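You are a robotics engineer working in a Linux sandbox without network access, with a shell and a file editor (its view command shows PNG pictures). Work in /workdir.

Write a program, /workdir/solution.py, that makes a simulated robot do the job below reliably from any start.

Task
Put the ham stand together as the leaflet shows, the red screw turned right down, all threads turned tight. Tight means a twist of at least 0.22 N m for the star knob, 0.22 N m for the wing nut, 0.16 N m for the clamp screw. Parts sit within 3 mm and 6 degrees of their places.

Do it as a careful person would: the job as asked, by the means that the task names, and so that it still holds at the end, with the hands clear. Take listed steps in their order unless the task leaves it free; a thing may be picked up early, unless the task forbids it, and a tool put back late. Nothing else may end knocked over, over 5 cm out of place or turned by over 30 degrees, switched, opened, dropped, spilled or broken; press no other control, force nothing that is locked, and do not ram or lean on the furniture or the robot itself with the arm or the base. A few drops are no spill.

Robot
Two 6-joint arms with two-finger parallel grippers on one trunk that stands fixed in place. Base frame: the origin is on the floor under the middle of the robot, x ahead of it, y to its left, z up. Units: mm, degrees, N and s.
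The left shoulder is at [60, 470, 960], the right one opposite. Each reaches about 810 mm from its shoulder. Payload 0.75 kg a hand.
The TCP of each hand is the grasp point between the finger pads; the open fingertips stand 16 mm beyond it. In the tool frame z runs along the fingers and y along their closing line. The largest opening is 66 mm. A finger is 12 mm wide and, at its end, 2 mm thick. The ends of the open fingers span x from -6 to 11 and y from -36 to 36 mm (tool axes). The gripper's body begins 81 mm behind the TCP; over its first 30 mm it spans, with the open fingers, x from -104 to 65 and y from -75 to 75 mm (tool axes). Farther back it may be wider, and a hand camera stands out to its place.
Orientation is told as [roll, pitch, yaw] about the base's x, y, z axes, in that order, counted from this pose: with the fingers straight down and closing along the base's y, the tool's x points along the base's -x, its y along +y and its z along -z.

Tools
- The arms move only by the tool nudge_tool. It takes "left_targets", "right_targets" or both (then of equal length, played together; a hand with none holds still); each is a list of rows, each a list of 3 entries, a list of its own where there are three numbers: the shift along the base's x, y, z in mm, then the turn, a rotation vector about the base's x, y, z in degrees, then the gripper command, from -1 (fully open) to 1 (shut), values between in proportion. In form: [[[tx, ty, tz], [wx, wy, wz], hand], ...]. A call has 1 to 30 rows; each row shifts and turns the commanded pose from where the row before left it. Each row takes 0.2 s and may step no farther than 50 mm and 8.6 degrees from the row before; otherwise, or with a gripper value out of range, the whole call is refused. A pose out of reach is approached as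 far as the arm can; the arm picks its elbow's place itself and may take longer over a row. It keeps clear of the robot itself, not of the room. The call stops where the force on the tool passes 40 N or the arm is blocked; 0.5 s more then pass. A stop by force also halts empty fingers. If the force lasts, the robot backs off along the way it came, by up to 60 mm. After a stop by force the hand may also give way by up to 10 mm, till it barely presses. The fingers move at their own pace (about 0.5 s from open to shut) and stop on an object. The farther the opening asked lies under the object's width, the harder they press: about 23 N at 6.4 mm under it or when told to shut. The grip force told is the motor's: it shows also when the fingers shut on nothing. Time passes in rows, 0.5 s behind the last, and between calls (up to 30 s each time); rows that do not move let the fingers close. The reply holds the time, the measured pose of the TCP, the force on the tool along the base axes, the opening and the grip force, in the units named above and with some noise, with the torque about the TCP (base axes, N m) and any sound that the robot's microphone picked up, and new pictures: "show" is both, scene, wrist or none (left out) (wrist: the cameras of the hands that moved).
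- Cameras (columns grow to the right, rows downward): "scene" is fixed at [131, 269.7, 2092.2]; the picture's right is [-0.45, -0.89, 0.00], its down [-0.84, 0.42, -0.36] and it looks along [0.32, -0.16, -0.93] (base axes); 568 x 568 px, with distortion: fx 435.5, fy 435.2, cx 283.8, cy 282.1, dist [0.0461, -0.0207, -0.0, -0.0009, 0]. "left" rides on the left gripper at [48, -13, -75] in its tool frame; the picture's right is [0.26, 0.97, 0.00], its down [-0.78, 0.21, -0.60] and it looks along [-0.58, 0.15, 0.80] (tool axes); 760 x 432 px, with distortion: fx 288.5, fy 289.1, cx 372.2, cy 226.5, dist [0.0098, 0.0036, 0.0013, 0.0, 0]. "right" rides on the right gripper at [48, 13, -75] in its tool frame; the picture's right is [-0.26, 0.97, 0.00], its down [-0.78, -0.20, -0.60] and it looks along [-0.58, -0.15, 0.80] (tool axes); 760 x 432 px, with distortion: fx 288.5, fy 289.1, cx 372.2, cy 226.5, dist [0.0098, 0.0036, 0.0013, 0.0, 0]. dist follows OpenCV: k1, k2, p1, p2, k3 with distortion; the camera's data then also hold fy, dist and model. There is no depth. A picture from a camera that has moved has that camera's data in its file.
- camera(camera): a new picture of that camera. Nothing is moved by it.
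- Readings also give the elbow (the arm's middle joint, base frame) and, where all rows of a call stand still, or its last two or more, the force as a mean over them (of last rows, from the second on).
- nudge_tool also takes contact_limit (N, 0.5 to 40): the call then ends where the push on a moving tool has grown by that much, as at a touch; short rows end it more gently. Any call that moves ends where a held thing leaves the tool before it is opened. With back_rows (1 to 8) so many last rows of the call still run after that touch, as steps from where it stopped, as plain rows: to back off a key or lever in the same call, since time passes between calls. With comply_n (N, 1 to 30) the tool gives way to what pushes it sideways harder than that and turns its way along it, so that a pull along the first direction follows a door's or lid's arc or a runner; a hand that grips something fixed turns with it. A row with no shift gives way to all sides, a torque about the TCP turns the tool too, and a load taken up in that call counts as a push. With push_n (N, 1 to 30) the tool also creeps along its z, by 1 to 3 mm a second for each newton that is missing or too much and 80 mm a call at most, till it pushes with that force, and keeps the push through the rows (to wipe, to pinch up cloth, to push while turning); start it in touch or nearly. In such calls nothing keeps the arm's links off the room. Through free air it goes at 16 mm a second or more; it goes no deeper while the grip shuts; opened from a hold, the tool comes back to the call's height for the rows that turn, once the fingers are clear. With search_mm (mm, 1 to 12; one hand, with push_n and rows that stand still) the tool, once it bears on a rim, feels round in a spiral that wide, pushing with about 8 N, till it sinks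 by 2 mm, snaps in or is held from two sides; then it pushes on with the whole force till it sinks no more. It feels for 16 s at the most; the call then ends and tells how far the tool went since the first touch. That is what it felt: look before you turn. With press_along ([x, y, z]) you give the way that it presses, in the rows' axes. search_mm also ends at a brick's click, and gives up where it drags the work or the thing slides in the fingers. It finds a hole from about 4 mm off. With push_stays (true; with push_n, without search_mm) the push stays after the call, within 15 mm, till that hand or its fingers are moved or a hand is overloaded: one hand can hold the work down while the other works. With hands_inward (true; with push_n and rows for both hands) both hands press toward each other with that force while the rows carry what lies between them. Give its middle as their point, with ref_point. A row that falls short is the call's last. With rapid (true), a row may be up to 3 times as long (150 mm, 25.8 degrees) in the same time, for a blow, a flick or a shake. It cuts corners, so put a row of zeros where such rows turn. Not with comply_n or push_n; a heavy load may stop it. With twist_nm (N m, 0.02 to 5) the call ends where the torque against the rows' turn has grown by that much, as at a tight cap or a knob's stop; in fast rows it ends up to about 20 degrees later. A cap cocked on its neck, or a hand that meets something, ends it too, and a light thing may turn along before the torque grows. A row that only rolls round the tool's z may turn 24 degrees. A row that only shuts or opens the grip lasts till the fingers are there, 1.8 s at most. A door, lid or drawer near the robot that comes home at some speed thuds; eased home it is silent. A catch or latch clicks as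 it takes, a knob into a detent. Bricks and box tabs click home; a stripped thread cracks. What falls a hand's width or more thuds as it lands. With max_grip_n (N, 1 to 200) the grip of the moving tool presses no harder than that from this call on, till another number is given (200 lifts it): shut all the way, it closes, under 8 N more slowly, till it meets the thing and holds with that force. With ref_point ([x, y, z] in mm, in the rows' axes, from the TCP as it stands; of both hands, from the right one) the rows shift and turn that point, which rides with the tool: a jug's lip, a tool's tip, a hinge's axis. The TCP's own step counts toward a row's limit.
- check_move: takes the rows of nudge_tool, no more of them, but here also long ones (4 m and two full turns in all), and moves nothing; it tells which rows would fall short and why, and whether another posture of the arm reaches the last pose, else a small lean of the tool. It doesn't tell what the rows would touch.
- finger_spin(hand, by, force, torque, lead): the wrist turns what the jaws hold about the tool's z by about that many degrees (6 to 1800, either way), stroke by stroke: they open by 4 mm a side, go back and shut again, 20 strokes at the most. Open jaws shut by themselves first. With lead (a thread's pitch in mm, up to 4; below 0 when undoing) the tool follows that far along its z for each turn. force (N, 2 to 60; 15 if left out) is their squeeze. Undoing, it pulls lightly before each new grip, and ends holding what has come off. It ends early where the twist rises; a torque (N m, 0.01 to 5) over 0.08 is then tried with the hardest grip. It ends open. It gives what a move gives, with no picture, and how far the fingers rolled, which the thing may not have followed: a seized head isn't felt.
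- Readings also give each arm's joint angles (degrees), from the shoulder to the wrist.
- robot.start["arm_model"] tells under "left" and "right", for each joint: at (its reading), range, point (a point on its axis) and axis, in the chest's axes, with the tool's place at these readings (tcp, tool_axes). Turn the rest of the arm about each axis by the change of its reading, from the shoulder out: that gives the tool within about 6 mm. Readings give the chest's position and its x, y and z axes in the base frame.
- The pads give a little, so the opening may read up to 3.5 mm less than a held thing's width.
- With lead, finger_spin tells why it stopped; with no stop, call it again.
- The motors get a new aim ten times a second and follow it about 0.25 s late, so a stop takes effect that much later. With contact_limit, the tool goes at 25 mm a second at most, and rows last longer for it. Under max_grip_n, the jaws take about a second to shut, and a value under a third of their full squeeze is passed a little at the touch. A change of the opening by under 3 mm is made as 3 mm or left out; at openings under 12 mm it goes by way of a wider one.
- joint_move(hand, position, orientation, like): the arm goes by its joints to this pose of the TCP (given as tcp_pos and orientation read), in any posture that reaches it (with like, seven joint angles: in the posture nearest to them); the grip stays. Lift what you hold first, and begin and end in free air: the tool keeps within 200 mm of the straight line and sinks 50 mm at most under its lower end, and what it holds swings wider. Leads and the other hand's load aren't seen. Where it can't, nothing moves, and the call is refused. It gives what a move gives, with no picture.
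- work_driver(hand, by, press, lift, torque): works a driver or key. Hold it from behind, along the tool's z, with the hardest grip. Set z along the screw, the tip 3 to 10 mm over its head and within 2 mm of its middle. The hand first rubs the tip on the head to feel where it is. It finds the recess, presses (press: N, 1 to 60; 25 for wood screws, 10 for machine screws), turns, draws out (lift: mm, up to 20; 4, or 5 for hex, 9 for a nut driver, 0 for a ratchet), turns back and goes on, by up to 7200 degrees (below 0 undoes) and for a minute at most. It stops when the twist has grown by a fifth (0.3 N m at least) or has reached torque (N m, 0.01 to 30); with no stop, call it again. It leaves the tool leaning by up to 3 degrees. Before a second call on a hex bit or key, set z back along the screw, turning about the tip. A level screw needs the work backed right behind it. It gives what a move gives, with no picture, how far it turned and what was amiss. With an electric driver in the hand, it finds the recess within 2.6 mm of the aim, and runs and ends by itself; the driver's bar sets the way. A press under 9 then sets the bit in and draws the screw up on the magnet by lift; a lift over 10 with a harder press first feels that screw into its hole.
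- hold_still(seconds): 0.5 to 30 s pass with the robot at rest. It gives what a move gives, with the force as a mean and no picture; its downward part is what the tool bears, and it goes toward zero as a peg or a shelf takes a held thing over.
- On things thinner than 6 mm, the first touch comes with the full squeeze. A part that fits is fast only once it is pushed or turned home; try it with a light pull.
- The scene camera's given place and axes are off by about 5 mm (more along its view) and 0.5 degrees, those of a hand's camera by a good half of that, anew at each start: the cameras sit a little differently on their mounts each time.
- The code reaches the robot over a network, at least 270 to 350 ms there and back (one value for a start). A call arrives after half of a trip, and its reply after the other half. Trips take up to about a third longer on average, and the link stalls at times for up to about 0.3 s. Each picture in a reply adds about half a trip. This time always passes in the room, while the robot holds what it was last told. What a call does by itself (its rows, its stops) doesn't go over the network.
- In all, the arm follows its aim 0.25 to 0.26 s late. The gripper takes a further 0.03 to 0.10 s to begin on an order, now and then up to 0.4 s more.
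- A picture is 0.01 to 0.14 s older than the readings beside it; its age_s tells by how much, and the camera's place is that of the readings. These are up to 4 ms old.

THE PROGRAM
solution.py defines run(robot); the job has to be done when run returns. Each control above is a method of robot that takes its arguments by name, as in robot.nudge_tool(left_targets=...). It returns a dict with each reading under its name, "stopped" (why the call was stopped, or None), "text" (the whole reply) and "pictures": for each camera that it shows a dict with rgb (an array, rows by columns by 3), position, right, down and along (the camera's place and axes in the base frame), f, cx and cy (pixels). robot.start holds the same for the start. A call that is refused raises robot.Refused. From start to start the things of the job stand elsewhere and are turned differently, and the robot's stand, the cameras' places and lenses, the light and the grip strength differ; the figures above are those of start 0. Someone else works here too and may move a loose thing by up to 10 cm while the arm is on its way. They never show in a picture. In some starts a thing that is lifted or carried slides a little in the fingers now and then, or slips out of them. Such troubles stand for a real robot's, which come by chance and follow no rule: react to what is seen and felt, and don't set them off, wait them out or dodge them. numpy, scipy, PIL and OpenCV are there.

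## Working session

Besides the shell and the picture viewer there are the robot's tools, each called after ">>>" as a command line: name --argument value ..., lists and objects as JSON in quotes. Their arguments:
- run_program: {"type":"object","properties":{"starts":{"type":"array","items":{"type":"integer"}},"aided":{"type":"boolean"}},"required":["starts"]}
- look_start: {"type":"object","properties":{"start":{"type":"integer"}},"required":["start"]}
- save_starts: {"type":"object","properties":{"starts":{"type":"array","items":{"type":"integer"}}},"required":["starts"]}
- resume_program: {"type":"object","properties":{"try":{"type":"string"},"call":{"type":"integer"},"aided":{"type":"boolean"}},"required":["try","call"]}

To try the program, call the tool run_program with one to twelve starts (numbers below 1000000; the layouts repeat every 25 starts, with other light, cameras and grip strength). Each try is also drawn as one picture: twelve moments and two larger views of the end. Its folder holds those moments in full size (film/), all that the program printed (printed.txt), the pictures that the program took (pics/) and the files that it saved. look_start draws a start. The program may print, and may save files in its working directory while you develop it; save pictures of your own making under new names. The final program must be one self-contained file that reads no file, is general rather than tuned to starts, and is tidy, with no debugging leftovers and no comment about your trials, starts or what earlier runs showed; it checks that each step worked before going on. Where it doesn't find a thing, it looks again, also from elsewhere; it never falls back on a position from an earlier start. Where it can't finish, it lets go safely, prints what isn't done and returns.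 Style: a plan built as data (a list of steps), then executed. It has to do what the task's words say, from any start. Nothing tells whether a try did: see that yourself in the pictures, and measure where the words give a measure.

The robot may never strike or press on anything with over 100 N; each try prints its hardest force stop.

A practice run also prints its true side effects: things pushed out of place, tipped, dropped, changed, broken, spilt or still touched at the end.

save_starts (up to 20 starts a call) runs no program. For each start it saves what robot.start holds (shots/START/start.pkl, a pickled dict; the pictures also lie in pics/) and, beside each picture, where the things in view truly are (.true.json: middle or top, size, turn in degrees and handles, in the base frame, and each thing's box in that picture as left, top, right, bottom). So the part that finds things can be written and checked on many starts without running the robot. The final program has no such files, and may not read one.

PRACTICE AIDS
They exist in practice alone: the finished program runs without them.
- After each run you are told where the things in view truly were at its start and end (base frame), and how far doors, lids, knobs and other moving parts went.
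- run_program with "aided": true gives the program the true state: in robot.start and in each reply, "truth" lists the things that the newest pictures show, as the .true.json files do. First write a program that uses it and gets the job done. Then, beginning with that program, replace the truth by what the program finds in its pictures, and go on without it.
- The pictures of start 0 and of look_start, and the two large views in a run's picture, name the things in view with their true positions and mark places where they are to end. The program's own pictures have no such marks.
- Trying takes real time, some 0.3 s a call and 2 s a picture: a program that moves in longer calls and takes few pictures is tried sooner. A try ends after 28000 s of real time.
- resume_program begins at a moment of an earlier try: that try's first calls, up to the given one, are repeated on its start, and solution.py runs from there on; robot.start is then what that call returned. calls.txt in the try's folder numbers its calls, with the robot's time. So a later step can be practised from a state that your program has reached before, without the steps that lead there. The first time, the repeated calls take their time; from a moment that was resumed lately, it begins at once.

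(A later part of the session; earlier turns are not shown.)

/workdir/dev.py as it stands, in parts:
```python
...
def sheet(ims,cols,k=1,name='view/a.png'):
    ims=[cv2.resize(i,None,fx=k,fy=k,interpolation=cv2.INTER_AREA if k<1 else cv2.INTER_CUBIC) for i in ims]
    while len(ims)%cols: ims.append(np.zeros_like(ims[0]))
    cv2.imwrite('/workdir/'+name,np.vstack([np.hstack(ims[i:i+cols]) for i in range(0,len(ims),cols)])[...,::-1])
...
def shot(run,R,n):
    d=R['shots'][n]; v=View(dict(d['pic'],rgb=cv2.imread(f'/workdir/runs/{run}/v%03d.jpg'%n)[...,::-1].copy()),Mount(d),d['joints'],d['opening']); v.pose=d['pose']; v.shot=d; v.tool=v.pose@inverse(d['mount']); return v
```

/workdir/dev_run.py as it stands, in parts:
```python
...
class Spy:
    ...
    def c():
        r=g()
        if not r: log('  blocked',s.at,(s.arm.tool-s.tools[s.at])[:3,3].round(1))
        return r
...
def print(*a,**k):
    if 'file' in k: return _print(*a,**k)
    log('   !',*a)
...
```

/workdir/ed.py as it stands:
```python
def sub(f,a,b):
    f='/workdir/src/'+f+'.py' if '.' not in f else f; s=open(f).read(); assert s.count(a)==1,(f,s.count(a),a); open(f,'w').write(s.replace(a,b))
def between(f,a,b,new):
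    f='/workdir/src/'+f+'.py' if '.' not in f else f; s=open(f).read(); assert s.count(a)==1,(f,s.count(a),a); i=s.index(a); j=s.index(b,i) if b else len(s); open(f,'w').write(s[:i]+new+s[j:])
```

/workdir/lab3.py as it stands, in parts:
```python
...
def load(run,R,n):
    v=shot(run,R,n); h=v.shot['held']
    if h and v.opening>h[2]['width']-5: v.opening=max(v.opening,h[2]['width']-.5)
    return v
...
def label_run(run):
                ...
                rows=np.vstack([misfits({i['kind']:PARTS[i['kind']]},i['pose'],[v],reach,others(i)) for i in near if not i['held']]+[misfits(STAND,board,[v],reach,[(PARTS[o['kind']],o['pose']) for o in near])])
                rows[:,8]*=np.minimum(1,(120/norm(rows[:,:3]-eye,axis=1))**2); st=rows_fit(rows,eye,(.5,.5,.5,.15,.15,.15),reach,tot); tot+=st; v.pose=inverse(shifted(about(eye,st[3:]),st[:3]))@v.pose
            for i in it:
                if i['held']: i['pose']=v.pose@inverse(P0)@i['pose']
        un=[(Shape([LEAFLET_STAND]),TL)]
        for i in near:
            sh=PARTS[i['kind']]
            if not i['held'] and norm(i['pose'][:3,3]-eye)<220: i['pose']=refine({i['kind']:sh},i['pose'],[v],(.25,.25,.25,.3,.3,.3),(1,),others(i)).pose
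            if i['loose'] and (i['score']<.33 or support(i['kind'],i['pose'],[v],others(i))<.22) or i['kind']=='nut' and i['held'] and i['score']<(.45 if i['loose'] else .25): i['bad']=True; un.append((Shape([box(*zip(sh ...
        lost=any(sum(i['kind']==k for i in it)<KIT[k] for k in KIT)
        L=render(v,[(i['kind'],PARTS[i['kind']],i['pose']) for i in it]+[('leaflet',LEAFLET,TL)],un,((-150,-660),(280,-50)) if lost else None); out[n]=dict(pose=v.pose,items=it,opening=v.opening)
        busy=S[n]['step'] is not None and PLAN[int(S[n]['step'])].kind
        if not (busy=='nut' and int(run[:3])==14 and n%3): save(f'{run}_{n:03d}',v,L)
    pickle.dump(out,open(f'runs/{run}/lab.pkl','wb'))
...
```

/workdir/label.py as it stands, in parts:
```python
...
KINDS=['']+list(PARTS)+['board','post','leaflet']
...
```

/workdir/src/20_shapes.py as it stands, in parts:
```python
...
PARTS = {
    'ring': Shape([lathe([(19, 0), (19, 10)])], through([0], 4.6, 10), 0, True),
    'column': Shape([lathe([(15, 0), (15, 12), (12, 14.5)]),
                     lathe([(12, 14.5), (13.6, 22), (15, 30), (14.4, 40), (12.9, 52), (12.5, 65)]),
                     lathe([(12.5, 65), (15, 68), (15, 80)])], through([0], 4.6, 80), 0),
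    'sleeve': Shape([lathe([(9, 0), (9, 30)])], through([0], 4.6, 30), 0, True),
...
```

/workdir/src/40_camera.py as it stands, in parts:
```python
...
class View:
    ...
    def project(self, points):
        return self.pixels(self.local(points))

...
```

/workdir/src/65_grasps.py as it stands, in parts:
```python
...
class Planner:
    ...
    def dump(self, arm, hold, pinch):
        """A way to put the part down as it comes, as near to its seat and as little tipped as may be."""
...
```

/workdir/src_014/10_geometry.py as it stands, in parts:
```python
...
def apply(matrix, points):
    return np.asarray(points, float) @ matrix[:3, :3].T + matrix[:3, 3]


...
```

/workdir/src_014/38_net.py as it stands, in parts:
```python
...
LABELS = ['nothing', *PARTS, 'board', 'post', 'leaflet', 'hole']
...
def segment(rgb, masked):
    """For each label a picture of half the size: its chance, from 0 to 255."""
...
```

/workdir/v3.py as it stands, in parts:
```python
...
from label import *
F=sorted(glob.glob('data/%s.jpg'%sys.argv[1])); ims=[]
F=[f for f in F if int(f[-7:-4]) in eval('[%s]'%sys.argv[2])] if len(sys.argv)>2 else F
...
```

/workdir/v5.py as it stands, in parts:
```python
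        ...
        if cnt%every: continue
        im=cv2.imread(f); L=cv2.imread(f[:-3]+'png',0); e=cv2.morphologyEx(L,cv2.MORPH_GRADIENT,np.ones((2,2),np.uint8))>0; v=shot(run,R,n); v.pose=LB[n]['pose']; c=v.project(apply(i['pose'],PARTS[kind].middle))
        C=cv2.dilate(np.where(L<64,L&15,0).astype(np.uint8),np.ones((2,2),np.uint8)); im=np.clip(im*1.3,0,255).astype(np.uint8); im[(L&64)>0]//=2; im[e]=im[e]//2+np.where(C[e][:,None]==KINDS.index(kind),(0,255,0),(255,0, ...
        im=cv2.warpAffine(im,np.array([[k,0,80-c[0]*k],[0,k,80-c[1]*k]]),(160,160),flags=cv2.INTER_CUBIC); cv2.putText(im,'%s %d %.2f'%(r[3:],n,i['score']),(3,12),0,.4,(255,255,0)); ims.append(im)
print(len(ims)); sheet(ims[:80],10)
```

View /workdir/view/a.png

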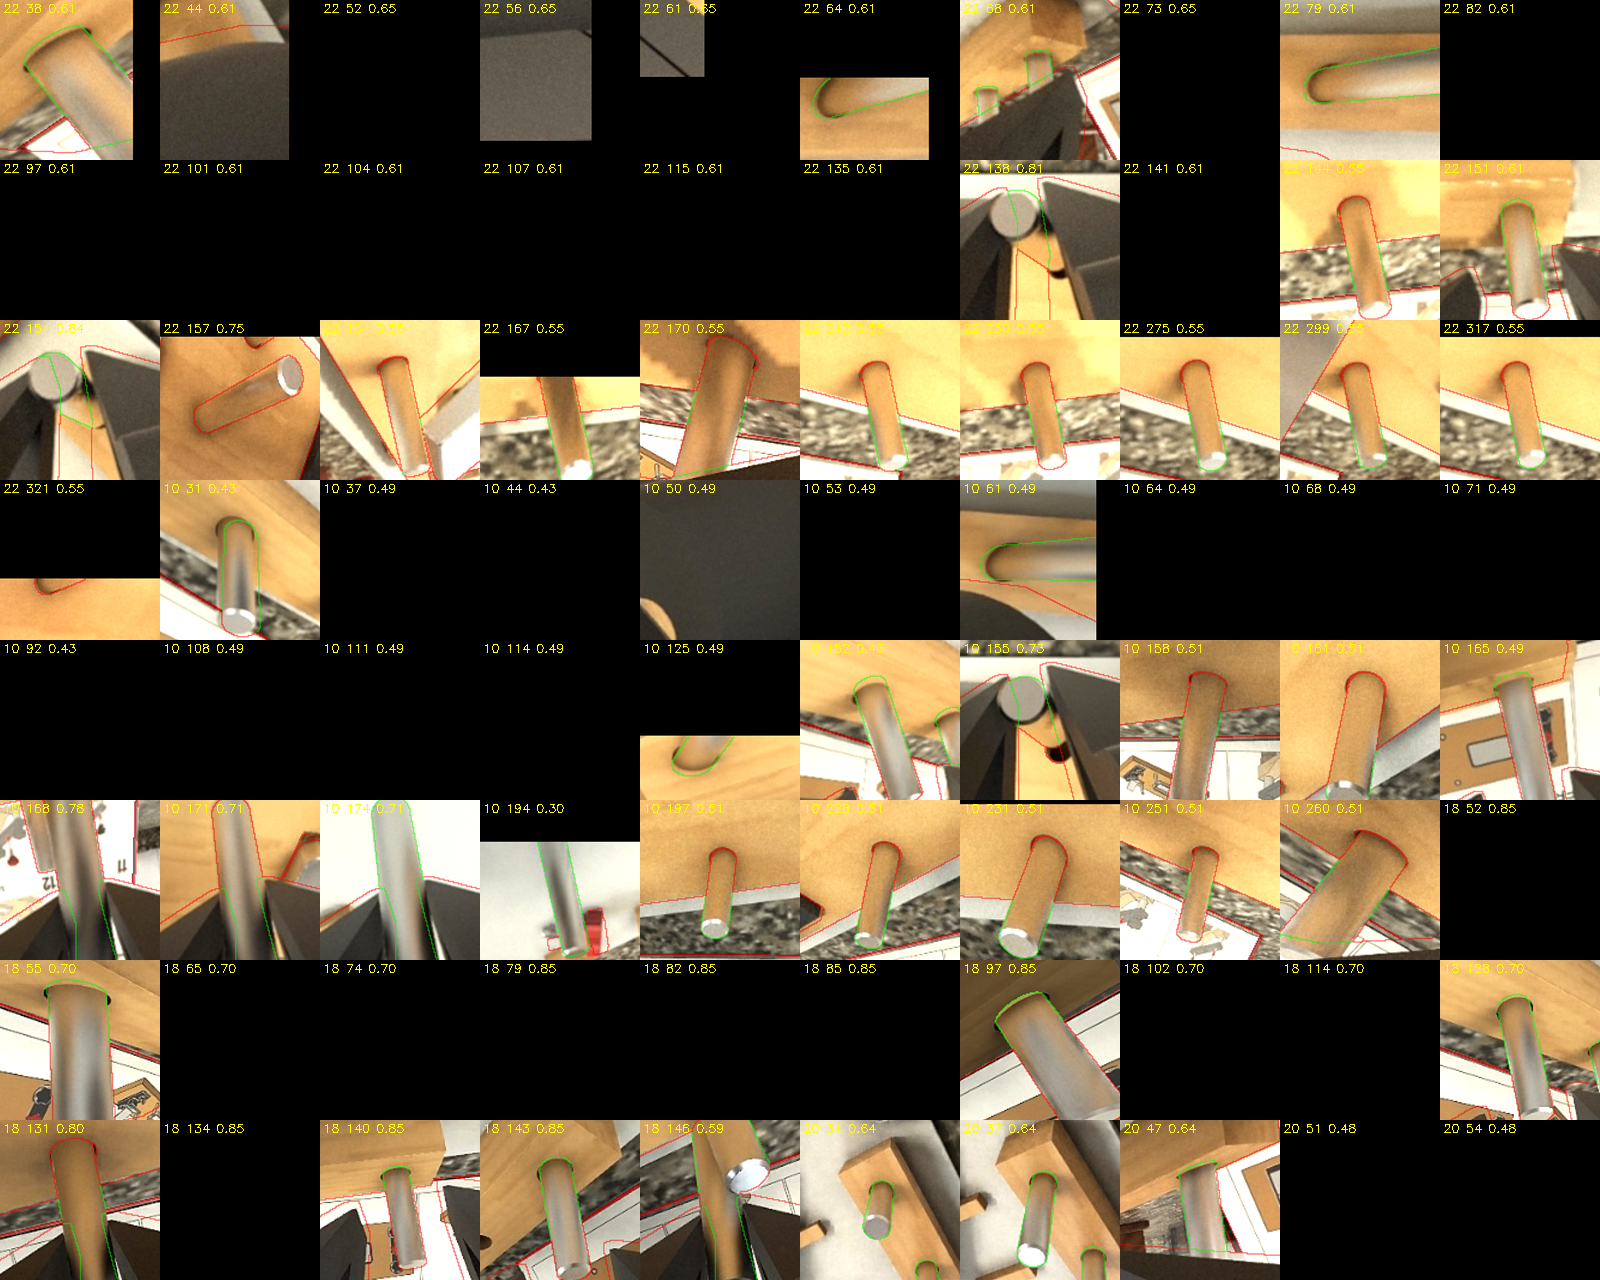

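```bash
cd /workdir && export OPENBLAS_NUM_THREADS=1; python - <<'E'
from ed import *
sub('v5.py',"        cnt+=1\n","        v=shot(run,R,n); v.pose=LB[n]['pose']; c=v.project(apply(i['pose'],PARTS[kind].middle))\n        if not (20<c[0]<740 and 20<c[1]<400) or os.environ.get('LOOSE') and not i['loose']: continue\n        cnt+=1\n")
E
rm -f view/*.png; LOOSE=1 D=200 EV=2 Z=1.2 python v5.py nut 23.22 23.10 23.18 23.20 23.13 23.21 23.3 23.17
```

```text
56
```

View /workdir/view/a.png

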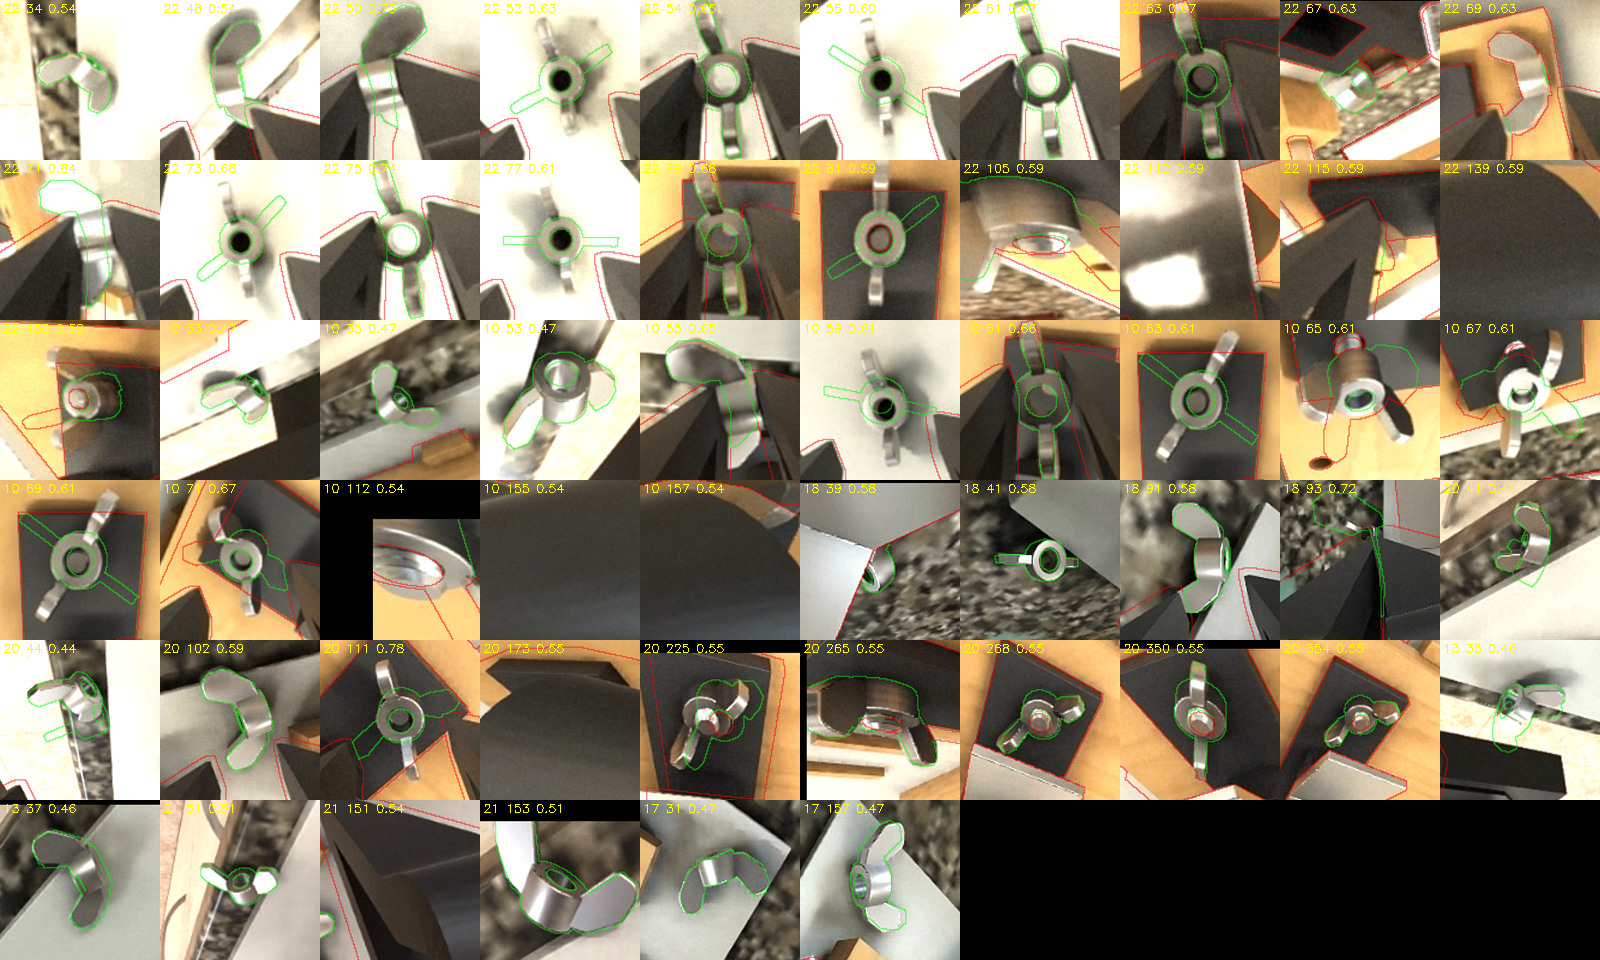

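```bash
cd /workdir && export OPENBLAS_NUM_THREADS=1; python - <<'E'
from ed import *
sub('lab3.py',"or i['kind']=='nut' and i['held'] and i['score']<(.45 if i['loose'] else .25)","or i['kind']=='nut' and (i['held'] and (i['score']<(.45 if i['loose'] else .25) or v.opening<5) or i['loose'] and not i['held'])")
E
python lab3.py 023_start22 023_start18 023_start13 023_start21 > la.log 2>&1 & python lab3.py 023_start20 023_start10 023_start3 023_start17 > lb.log 2>&1; wait; rm -f view/*.png; D=200 EV=2 Z=0.9 python v5.py screw 23.13 23.21 23.3 23.17
```

```text
53
```

View /workdir/view/a.png

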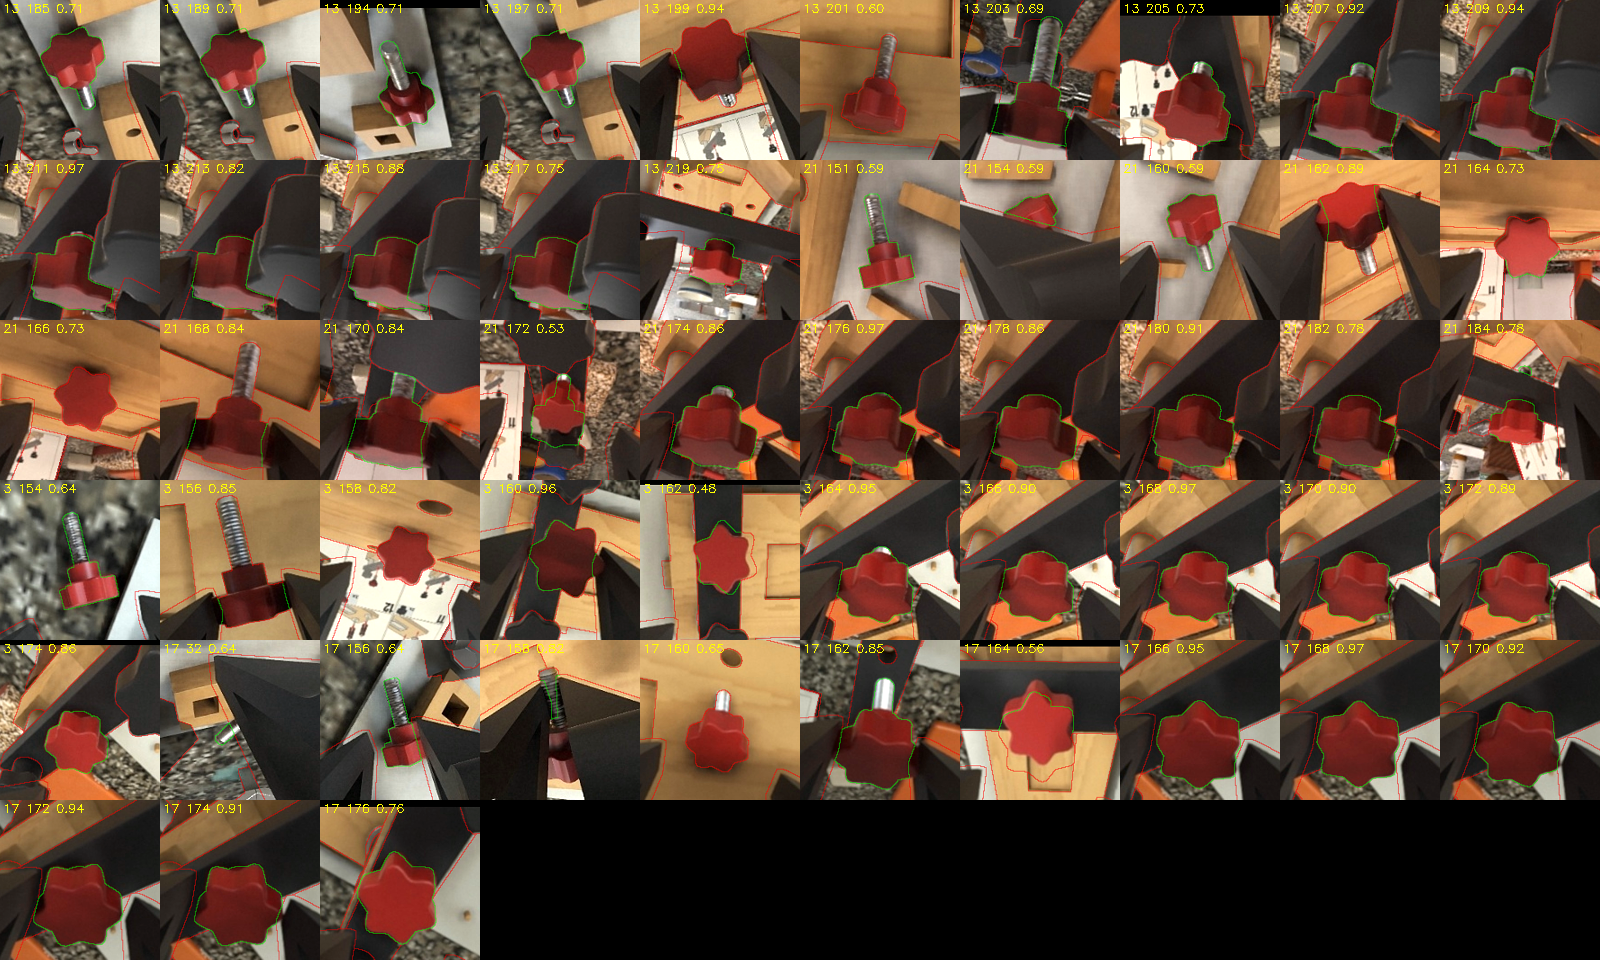

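```bash
cd /workdir && export OPENBLAS_NUM_THREADS=2; cat > v6.py <<'E'
# v6.py GLOB : where the present net disagrees with labels -> dis.pkl ; shows the worst (SKIP=n)
from label import *
fs=sorted(glob.glob('data/%s.jpg'%sys.argv[1]))
if not os.environ.get('SKIP'):
    out=[]
    for f in fs:
        rgb=cv2.imread(f); L=cv2.imread(f[:-3]+'png',0); lab=segment(rgb,(L==128).astype(np.uint8)); P=np.stack([lab[l] for l in LABELS[:-1]]); N=P.argmax(0); l=L[::2,::2]
        bad=(l<64)&((l&15)!=N)&(P.max(0)>170)&((l&15)!=12)&((l&15)!=15)&(N!=15); bad=cv2.erode(bad.astype(np.uint8),np.ones((3,3))); n,cc,st,c=cv2.connectedComponentsWithStats(bad)
        if n>1: k=1+st[1:,4].argmax(); out.append((int(st[k,4]),f,c[k]*2,KINDS[np.bincount(l[cc==k]&15).argmax()],KINDS[np.bincount(N[cc==k]).argmax()]))
    out.sort(key=lambda o:-o[0]); pickle.dump(out,open('dis.pkl','wb'))
out=pickle.load(open('dis.pkl','rb')); k0=int(os.environ.get('SKIP',0)); ims=[]; print(len(fs),[sum(o[0]>t for o in out) for t in (400,200,100,50,25)])
for j,(a,f,c,l,n) in list(enumerate(out))[k0:k0+80]:
    im=cv2.imread(f); L=cv2.imread(f[:-3]+'png',0); e=cv2.morphologyEx(L,cv2.MORPH_GRADIENT,np.ones((2,2),np.uint8))>0; im=np.clip(im*1.3,0,255).astype(np.uint8); im[(L&64)>0]//=2; im[e]=(0,255,0); k=.7
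    im=cv2.warpAffine(im,np.array([[k,0,80-c[0]*k],[0,k,80-c[1]*k]]),(160,160),flags=cv2.INTER_AREA); cv2.putText(im,'%d:%s'%(j,f[14:-4]),(3,12),0,.42,(255,0,255)); cv2.putText(im,'%s/%s'%(l,n),(3,155),0,.45,(255,0,0)); ims.append(im)
sheet(ims,10)
E
rm -f view/*.png; time python v6.py '023*'
```

```text
1484 [259, 459, 659, 878, 1069]
real	3m13.050s
user	2m59.622s
sys	0m13.778s
```

View /workdir/view/a.png

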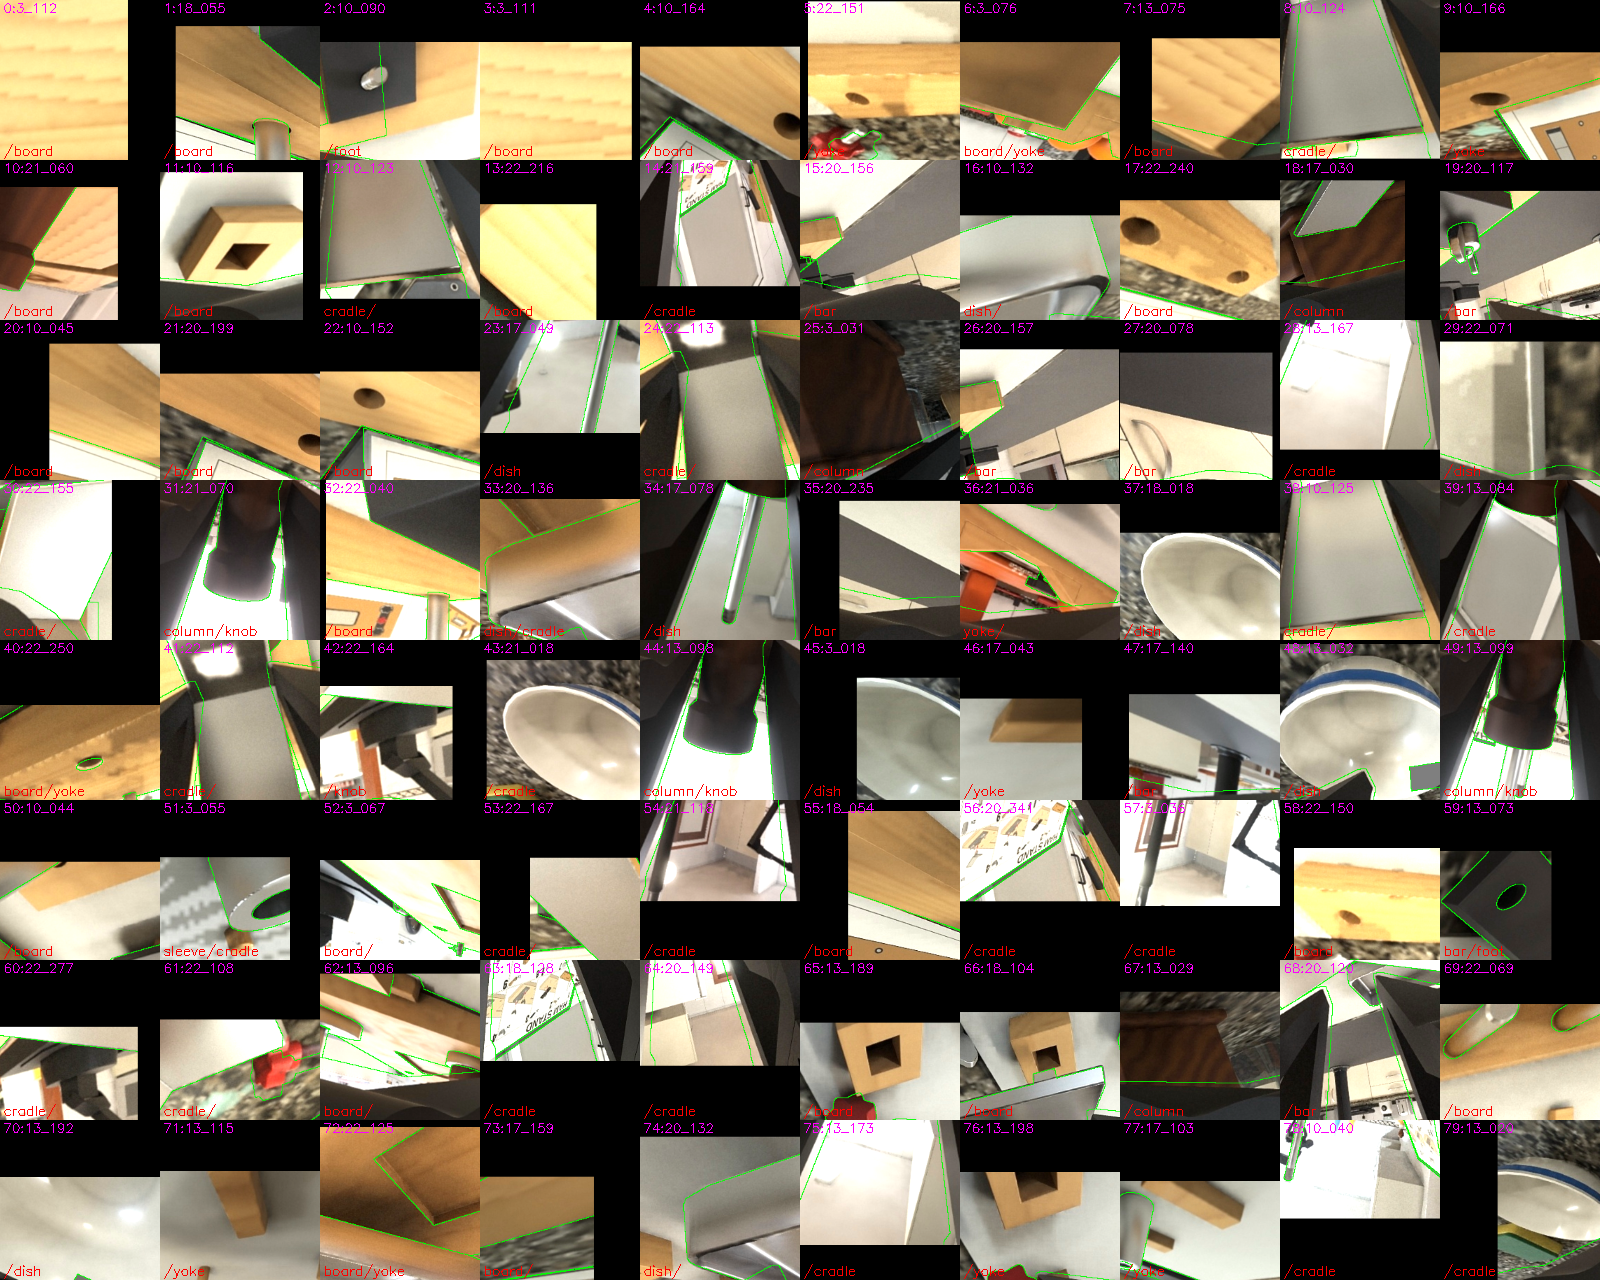

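```bash
cd /workdir && for n in 13_205 13_206 21_171 21_172 3_162 3_163 17_164 17_165 10_090 18_093; do rm -f data/023_start$n.jpg data/023_start$n.png; done; sed -n '120,200p' train.py
```

```text
                        if im is None: im=cv2.imdecode(s.I[i],1)
                        s.sprites[k].append((im[win].copy(),L[win]*m))
        if E('VERB',0): print('spots',[len(a) for a in s.spots],'sprites',[len(a) for a in s.sprites],flush=True)
        p=np.ones(17); p[0]=5; p[9]=4.5; p[6]=1.6; p[3]=1.4; p[14]=2; p[15]=.5; p[16]=1.5; s.p=p/p.sum()
    def sample(s,N=E('N',160),plain=False):
        r=s.rng; k=r.choice(17,p=s.p); i,x,y=s.spots[k][r.integers(len(s.spots[k]))]; im=cv2.imdecode(s.I[i],1); L=cv2.imdecode(s.L[i],0)
        def aff(x,y,sc,to,an):
            M=cv2.getRotationMatrix2D((float(x),float(y)),an,sc); M[:,2]+=to-np.array([x,y])
            if r.random()<.5: M[0]*=-1; M[0,2]+=2*to[0]
            return M
        sc=np.exp(r.normal(.02,.17)) if r.random()<.93 or s.new[i] else r.uniform(1.3,2.2); M=aff(x,y,sc,r.uniform(N/5,N*.8,2),r.uniform(0,360) if r.random()<.6 else r.normal(0,10))
        im=cv2.warpAffine(im,M,(N,N),flags=cv2.INTER_CUBIC,borderMode=cv2.BORDER_REPLICATE).astype(F); L=cv2.warpAffine(L,M,(N,N),flags=cv2.INTER_NEAREST,borderValue=128)
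        g0=im[L<128].mean()/110 if (L<128).any() else 1
        for _ in range(0 if plain else r.choice([0,0,0,0,1,1,2])):
            k=r.integers(1,13) if r.random()<.75 else 9; a,b=s.sprites[k][r.integers(len(s.sprites[k]))]; sc=np.exp(r.uniform(-.3,.6)); sc=min(sc,200/max(b.shape)); M=aff(b.shape[1]/2,b.shape[0]/2,sc,r.uniform(20,N-20,2),r.uniform(0,360))
            a=cv2.warpAffine(a,M,(N,N),flags=cv2.INTER_CUBIC,borderMode=cv2.BORDER_REPLICATE).astype(F)*F(g0**.5*r.uniform(.75,1.2)); al=cv2.warpAffine((b>0).astype(F),M,(N,N))
            if sc>1.2: al=np.clip((cv2.GaussianBlur(al,(0,0),.45*sc)-.5)*sc*1.2+.5,0,1)
            b=k+16*(cv2.warpAffine(((b&16)>0).astype(F),M,(N,N))>.5); m=(al>.5)&(L<128); L[m]=b[m]; im+=(a-im)*cv2.GaussianBlur(al,(0,0),.6)[...,None]
        if r.random()<.12 and not plain:
            for _ in range(r.integers(1,3)): c=r.uniform(30,N-30,2); an=r.uniform(0,7); cv2.fillConvexPoly(L,np.array([c]+[c+400*np.array([np.cos(an+d),np.sin(an+d)]) for d in(0,r.uniform(.4,1.2))]).astype(np.int32),128)
        gain=cv2.resize(np.exp(r.normal(0,.08,(3,3))).astype(F),(N,N),interpolation=cv2.INTER_CUBIC)[...,None]*np.exp(r.normal(0,.02,3)+r.normal(0,.15)).astype(F)
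        im=cv2.pow(np.maximum(im,0)/128,float(np.exp(r.normal(0,.1))))*128*gain
        if r.random()<.3: im=cv2.GaussianBlur(im,(0,0),r.uniform(.4,1.1))
        if r.random()<.5: im+=r.standard_normal((N,N,1),F)*F(r.uniform(0,5))
        return np.clip(im,0,255),L
def lossgrad(y,L):
    h,w,_=y.shape; Q=s2d(L[...,None]).reshape(-1,4); y=y.reshape(-1,17); n=len(y); ok=(Q<64).all(1); C=Q&15; T=np.zeros((n,17),F); ar=np.arange(n)
    for j in range(4): T[ar,C[:,j]]+=.25
    T[:,16]=((Q&16)>0).mean(1); small=((C>0)&(C!=13)&(C!=15)).any(1); lab=(L&31)[::2,::2]*((L&15)!=15)[::2,::2]
    edge=cv2.morphologyEx(lab,cv2.MORPH_GRADIENT,np.ones((3,3),np.uint8)).ravel()>0
    wt=(ok*(1+1.5*small+2.5*edge)).astype(F)/n; z=np.ascontiguousarray(y[:,:16].T); z-=z.max(0); e=np.exp(z); S=e.sum(0); g=np.empty((n,17),F); g[:,:16]=(e/S).T
    g[:,16]=p=1/(1+np.exp(-np.clip(y[:,16],-30,30))); l=wt@(np.log(S)-np.einsum('ij,ji->i',T[:,:16],z)); l2=-wt@np.log(np.maximum(1-abs(p-T[:,16]),1e-6))
    g-=T; g*=wt[:,None]; g[:,16]*=1.5; return np.array([l,l2]),g.reshape(h,w,17)
def ortho(M):
    X=M.T if M.shape[0]>M.shape[1] else M; X=X/(np.linalg.norm(X)+1e-9)
    for _ in range(5): A=X@X.T; X=3.4445*X+(-4.775*A+2.0315*A@A)@X
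    return X.T if M.shape[0]>M.shape[1] else X
def quant(W,step):
    s=max(np.sqrt((W**2).mean())*step*(1 if W.size>3000 else .5 if W.size>1000 else .2 if W.ndim>1 else .1),abs(W).max()/127,1e-6); return (np.round(W/s)*s).astype(F),s
if __name__=='__main__':
    import multiprocessing as mp
    out,steps,lr0=sys.argv[1],int(sys.argv[2]),float(sys.argv[3]); rng=np.random.default_rng(int(time.time())); P=pickle.load(open(sys.argv[4],'rb')) if len(sys.argv)>4 else init(rng)
    files=sorted(glob.glob('/workdir/data/*.jpg')); hold=E('HOLD','start27,014_start3,014_start2').split(','); D=Data([f for f in files if not any(h in f for h in hold)],rng); QS=E('Q',0.); EV=E('EV',500); NB=E('NB',12)
    DV=Data([f for f in files if any(h in f for h in hold)] or files[::20],np.random.default_rng(0)); VAL=[DV.sample(256,True) for _ in range(150)]; VAL=[(a.astype(np.uint8),b) for a,b in VAL]; del DV
    def grads(Pq,n):
        U=full(Pq); G=[0*u for u in U]; L=0
        for j in range(n): im,lab=D.sample(E('N2',256) if j==0 else E('N',160)); y,back=net(prep(im,lab>=128),U); l,g=lossgrad(y,lab); back(g*F(1.8 if j==0 else 1),G); L+=l/NB
        return gather(G,Pq),L
    def worker(c):
        D.rng=np.random.default_rng(os.getpid())
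        while True: c.send(grads(c.recv(),NB//2))
    two=E('TWO',0)
    if two: c1,c2=mp.Pipe(); mp.Process(target=worker,args=(c2,),daemon=True).start()
    EMA=[p.copy() for p in P]; M=[0*p for p in P]; V=[0*p for p in P]; acc=np.zeros(2); t0=time.time(); gn=1; print('params',sum(p.size for p in P),flush=True)
    for t in range(1,steps+1):
        Pq=[quant(p,QS)[0] for p in P] if QS else P
        if two: c1.send(Pq); G,l=grads(Pq,NB//2); G2,l2=c1.recv(); G=[a+b for a,b in zip(G,G2)]; l=l+l2
        else: G,l=grads(Pq,NB)
        acc+=l; lr=lr0*min(1,t/100)*min(1,E('DECAY',1.4)*(1-t/steps)+.01); n=sum((g**2).sum() for g in G)**.5; gn=.98*gn+.02*min(n,3*gn) if t>1 else n; c=min(1,2*gn/n)
        for i,(p,g,m,v) in enumerate(zip(P,G,M,V)):
            g*=c; m*=.92; m+=.08*g; v*=.99; v+=.01*g*g; u=m/(np.sqrt(v/(1-.99**t))+1e-9)
            if p.ndim>1:
                if SPEC[i//2][0]!='head': z=(.92*m+.08*g).reshape(-1,p.shape[3]); u=(ortho(z)*(.25*max(z.shape)**.5)).reshape(p.shape)
                p*=1-lr*E('WD',.05)
            p-=F(lr)*u
        for e,p in zip(EMA,P): e+=(p-e)*F(max(.003,1/t))
        if t%EV==0: pickle.dump(EMA,open(out+'.ema','wb')); U=full(Pq if QS else EMA); print(t,(acc/EV).round(4),np.mean([lossgrad(net(prep(a,b>=128),U)[0],b)[0] for a,b in VAL],0).round(4),int(time.time()-t0),flush=True); acc[:]=0; pickle.dump(P,open(out,'wb'))
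    pickle.dump(P,open(out,'wb'))
```

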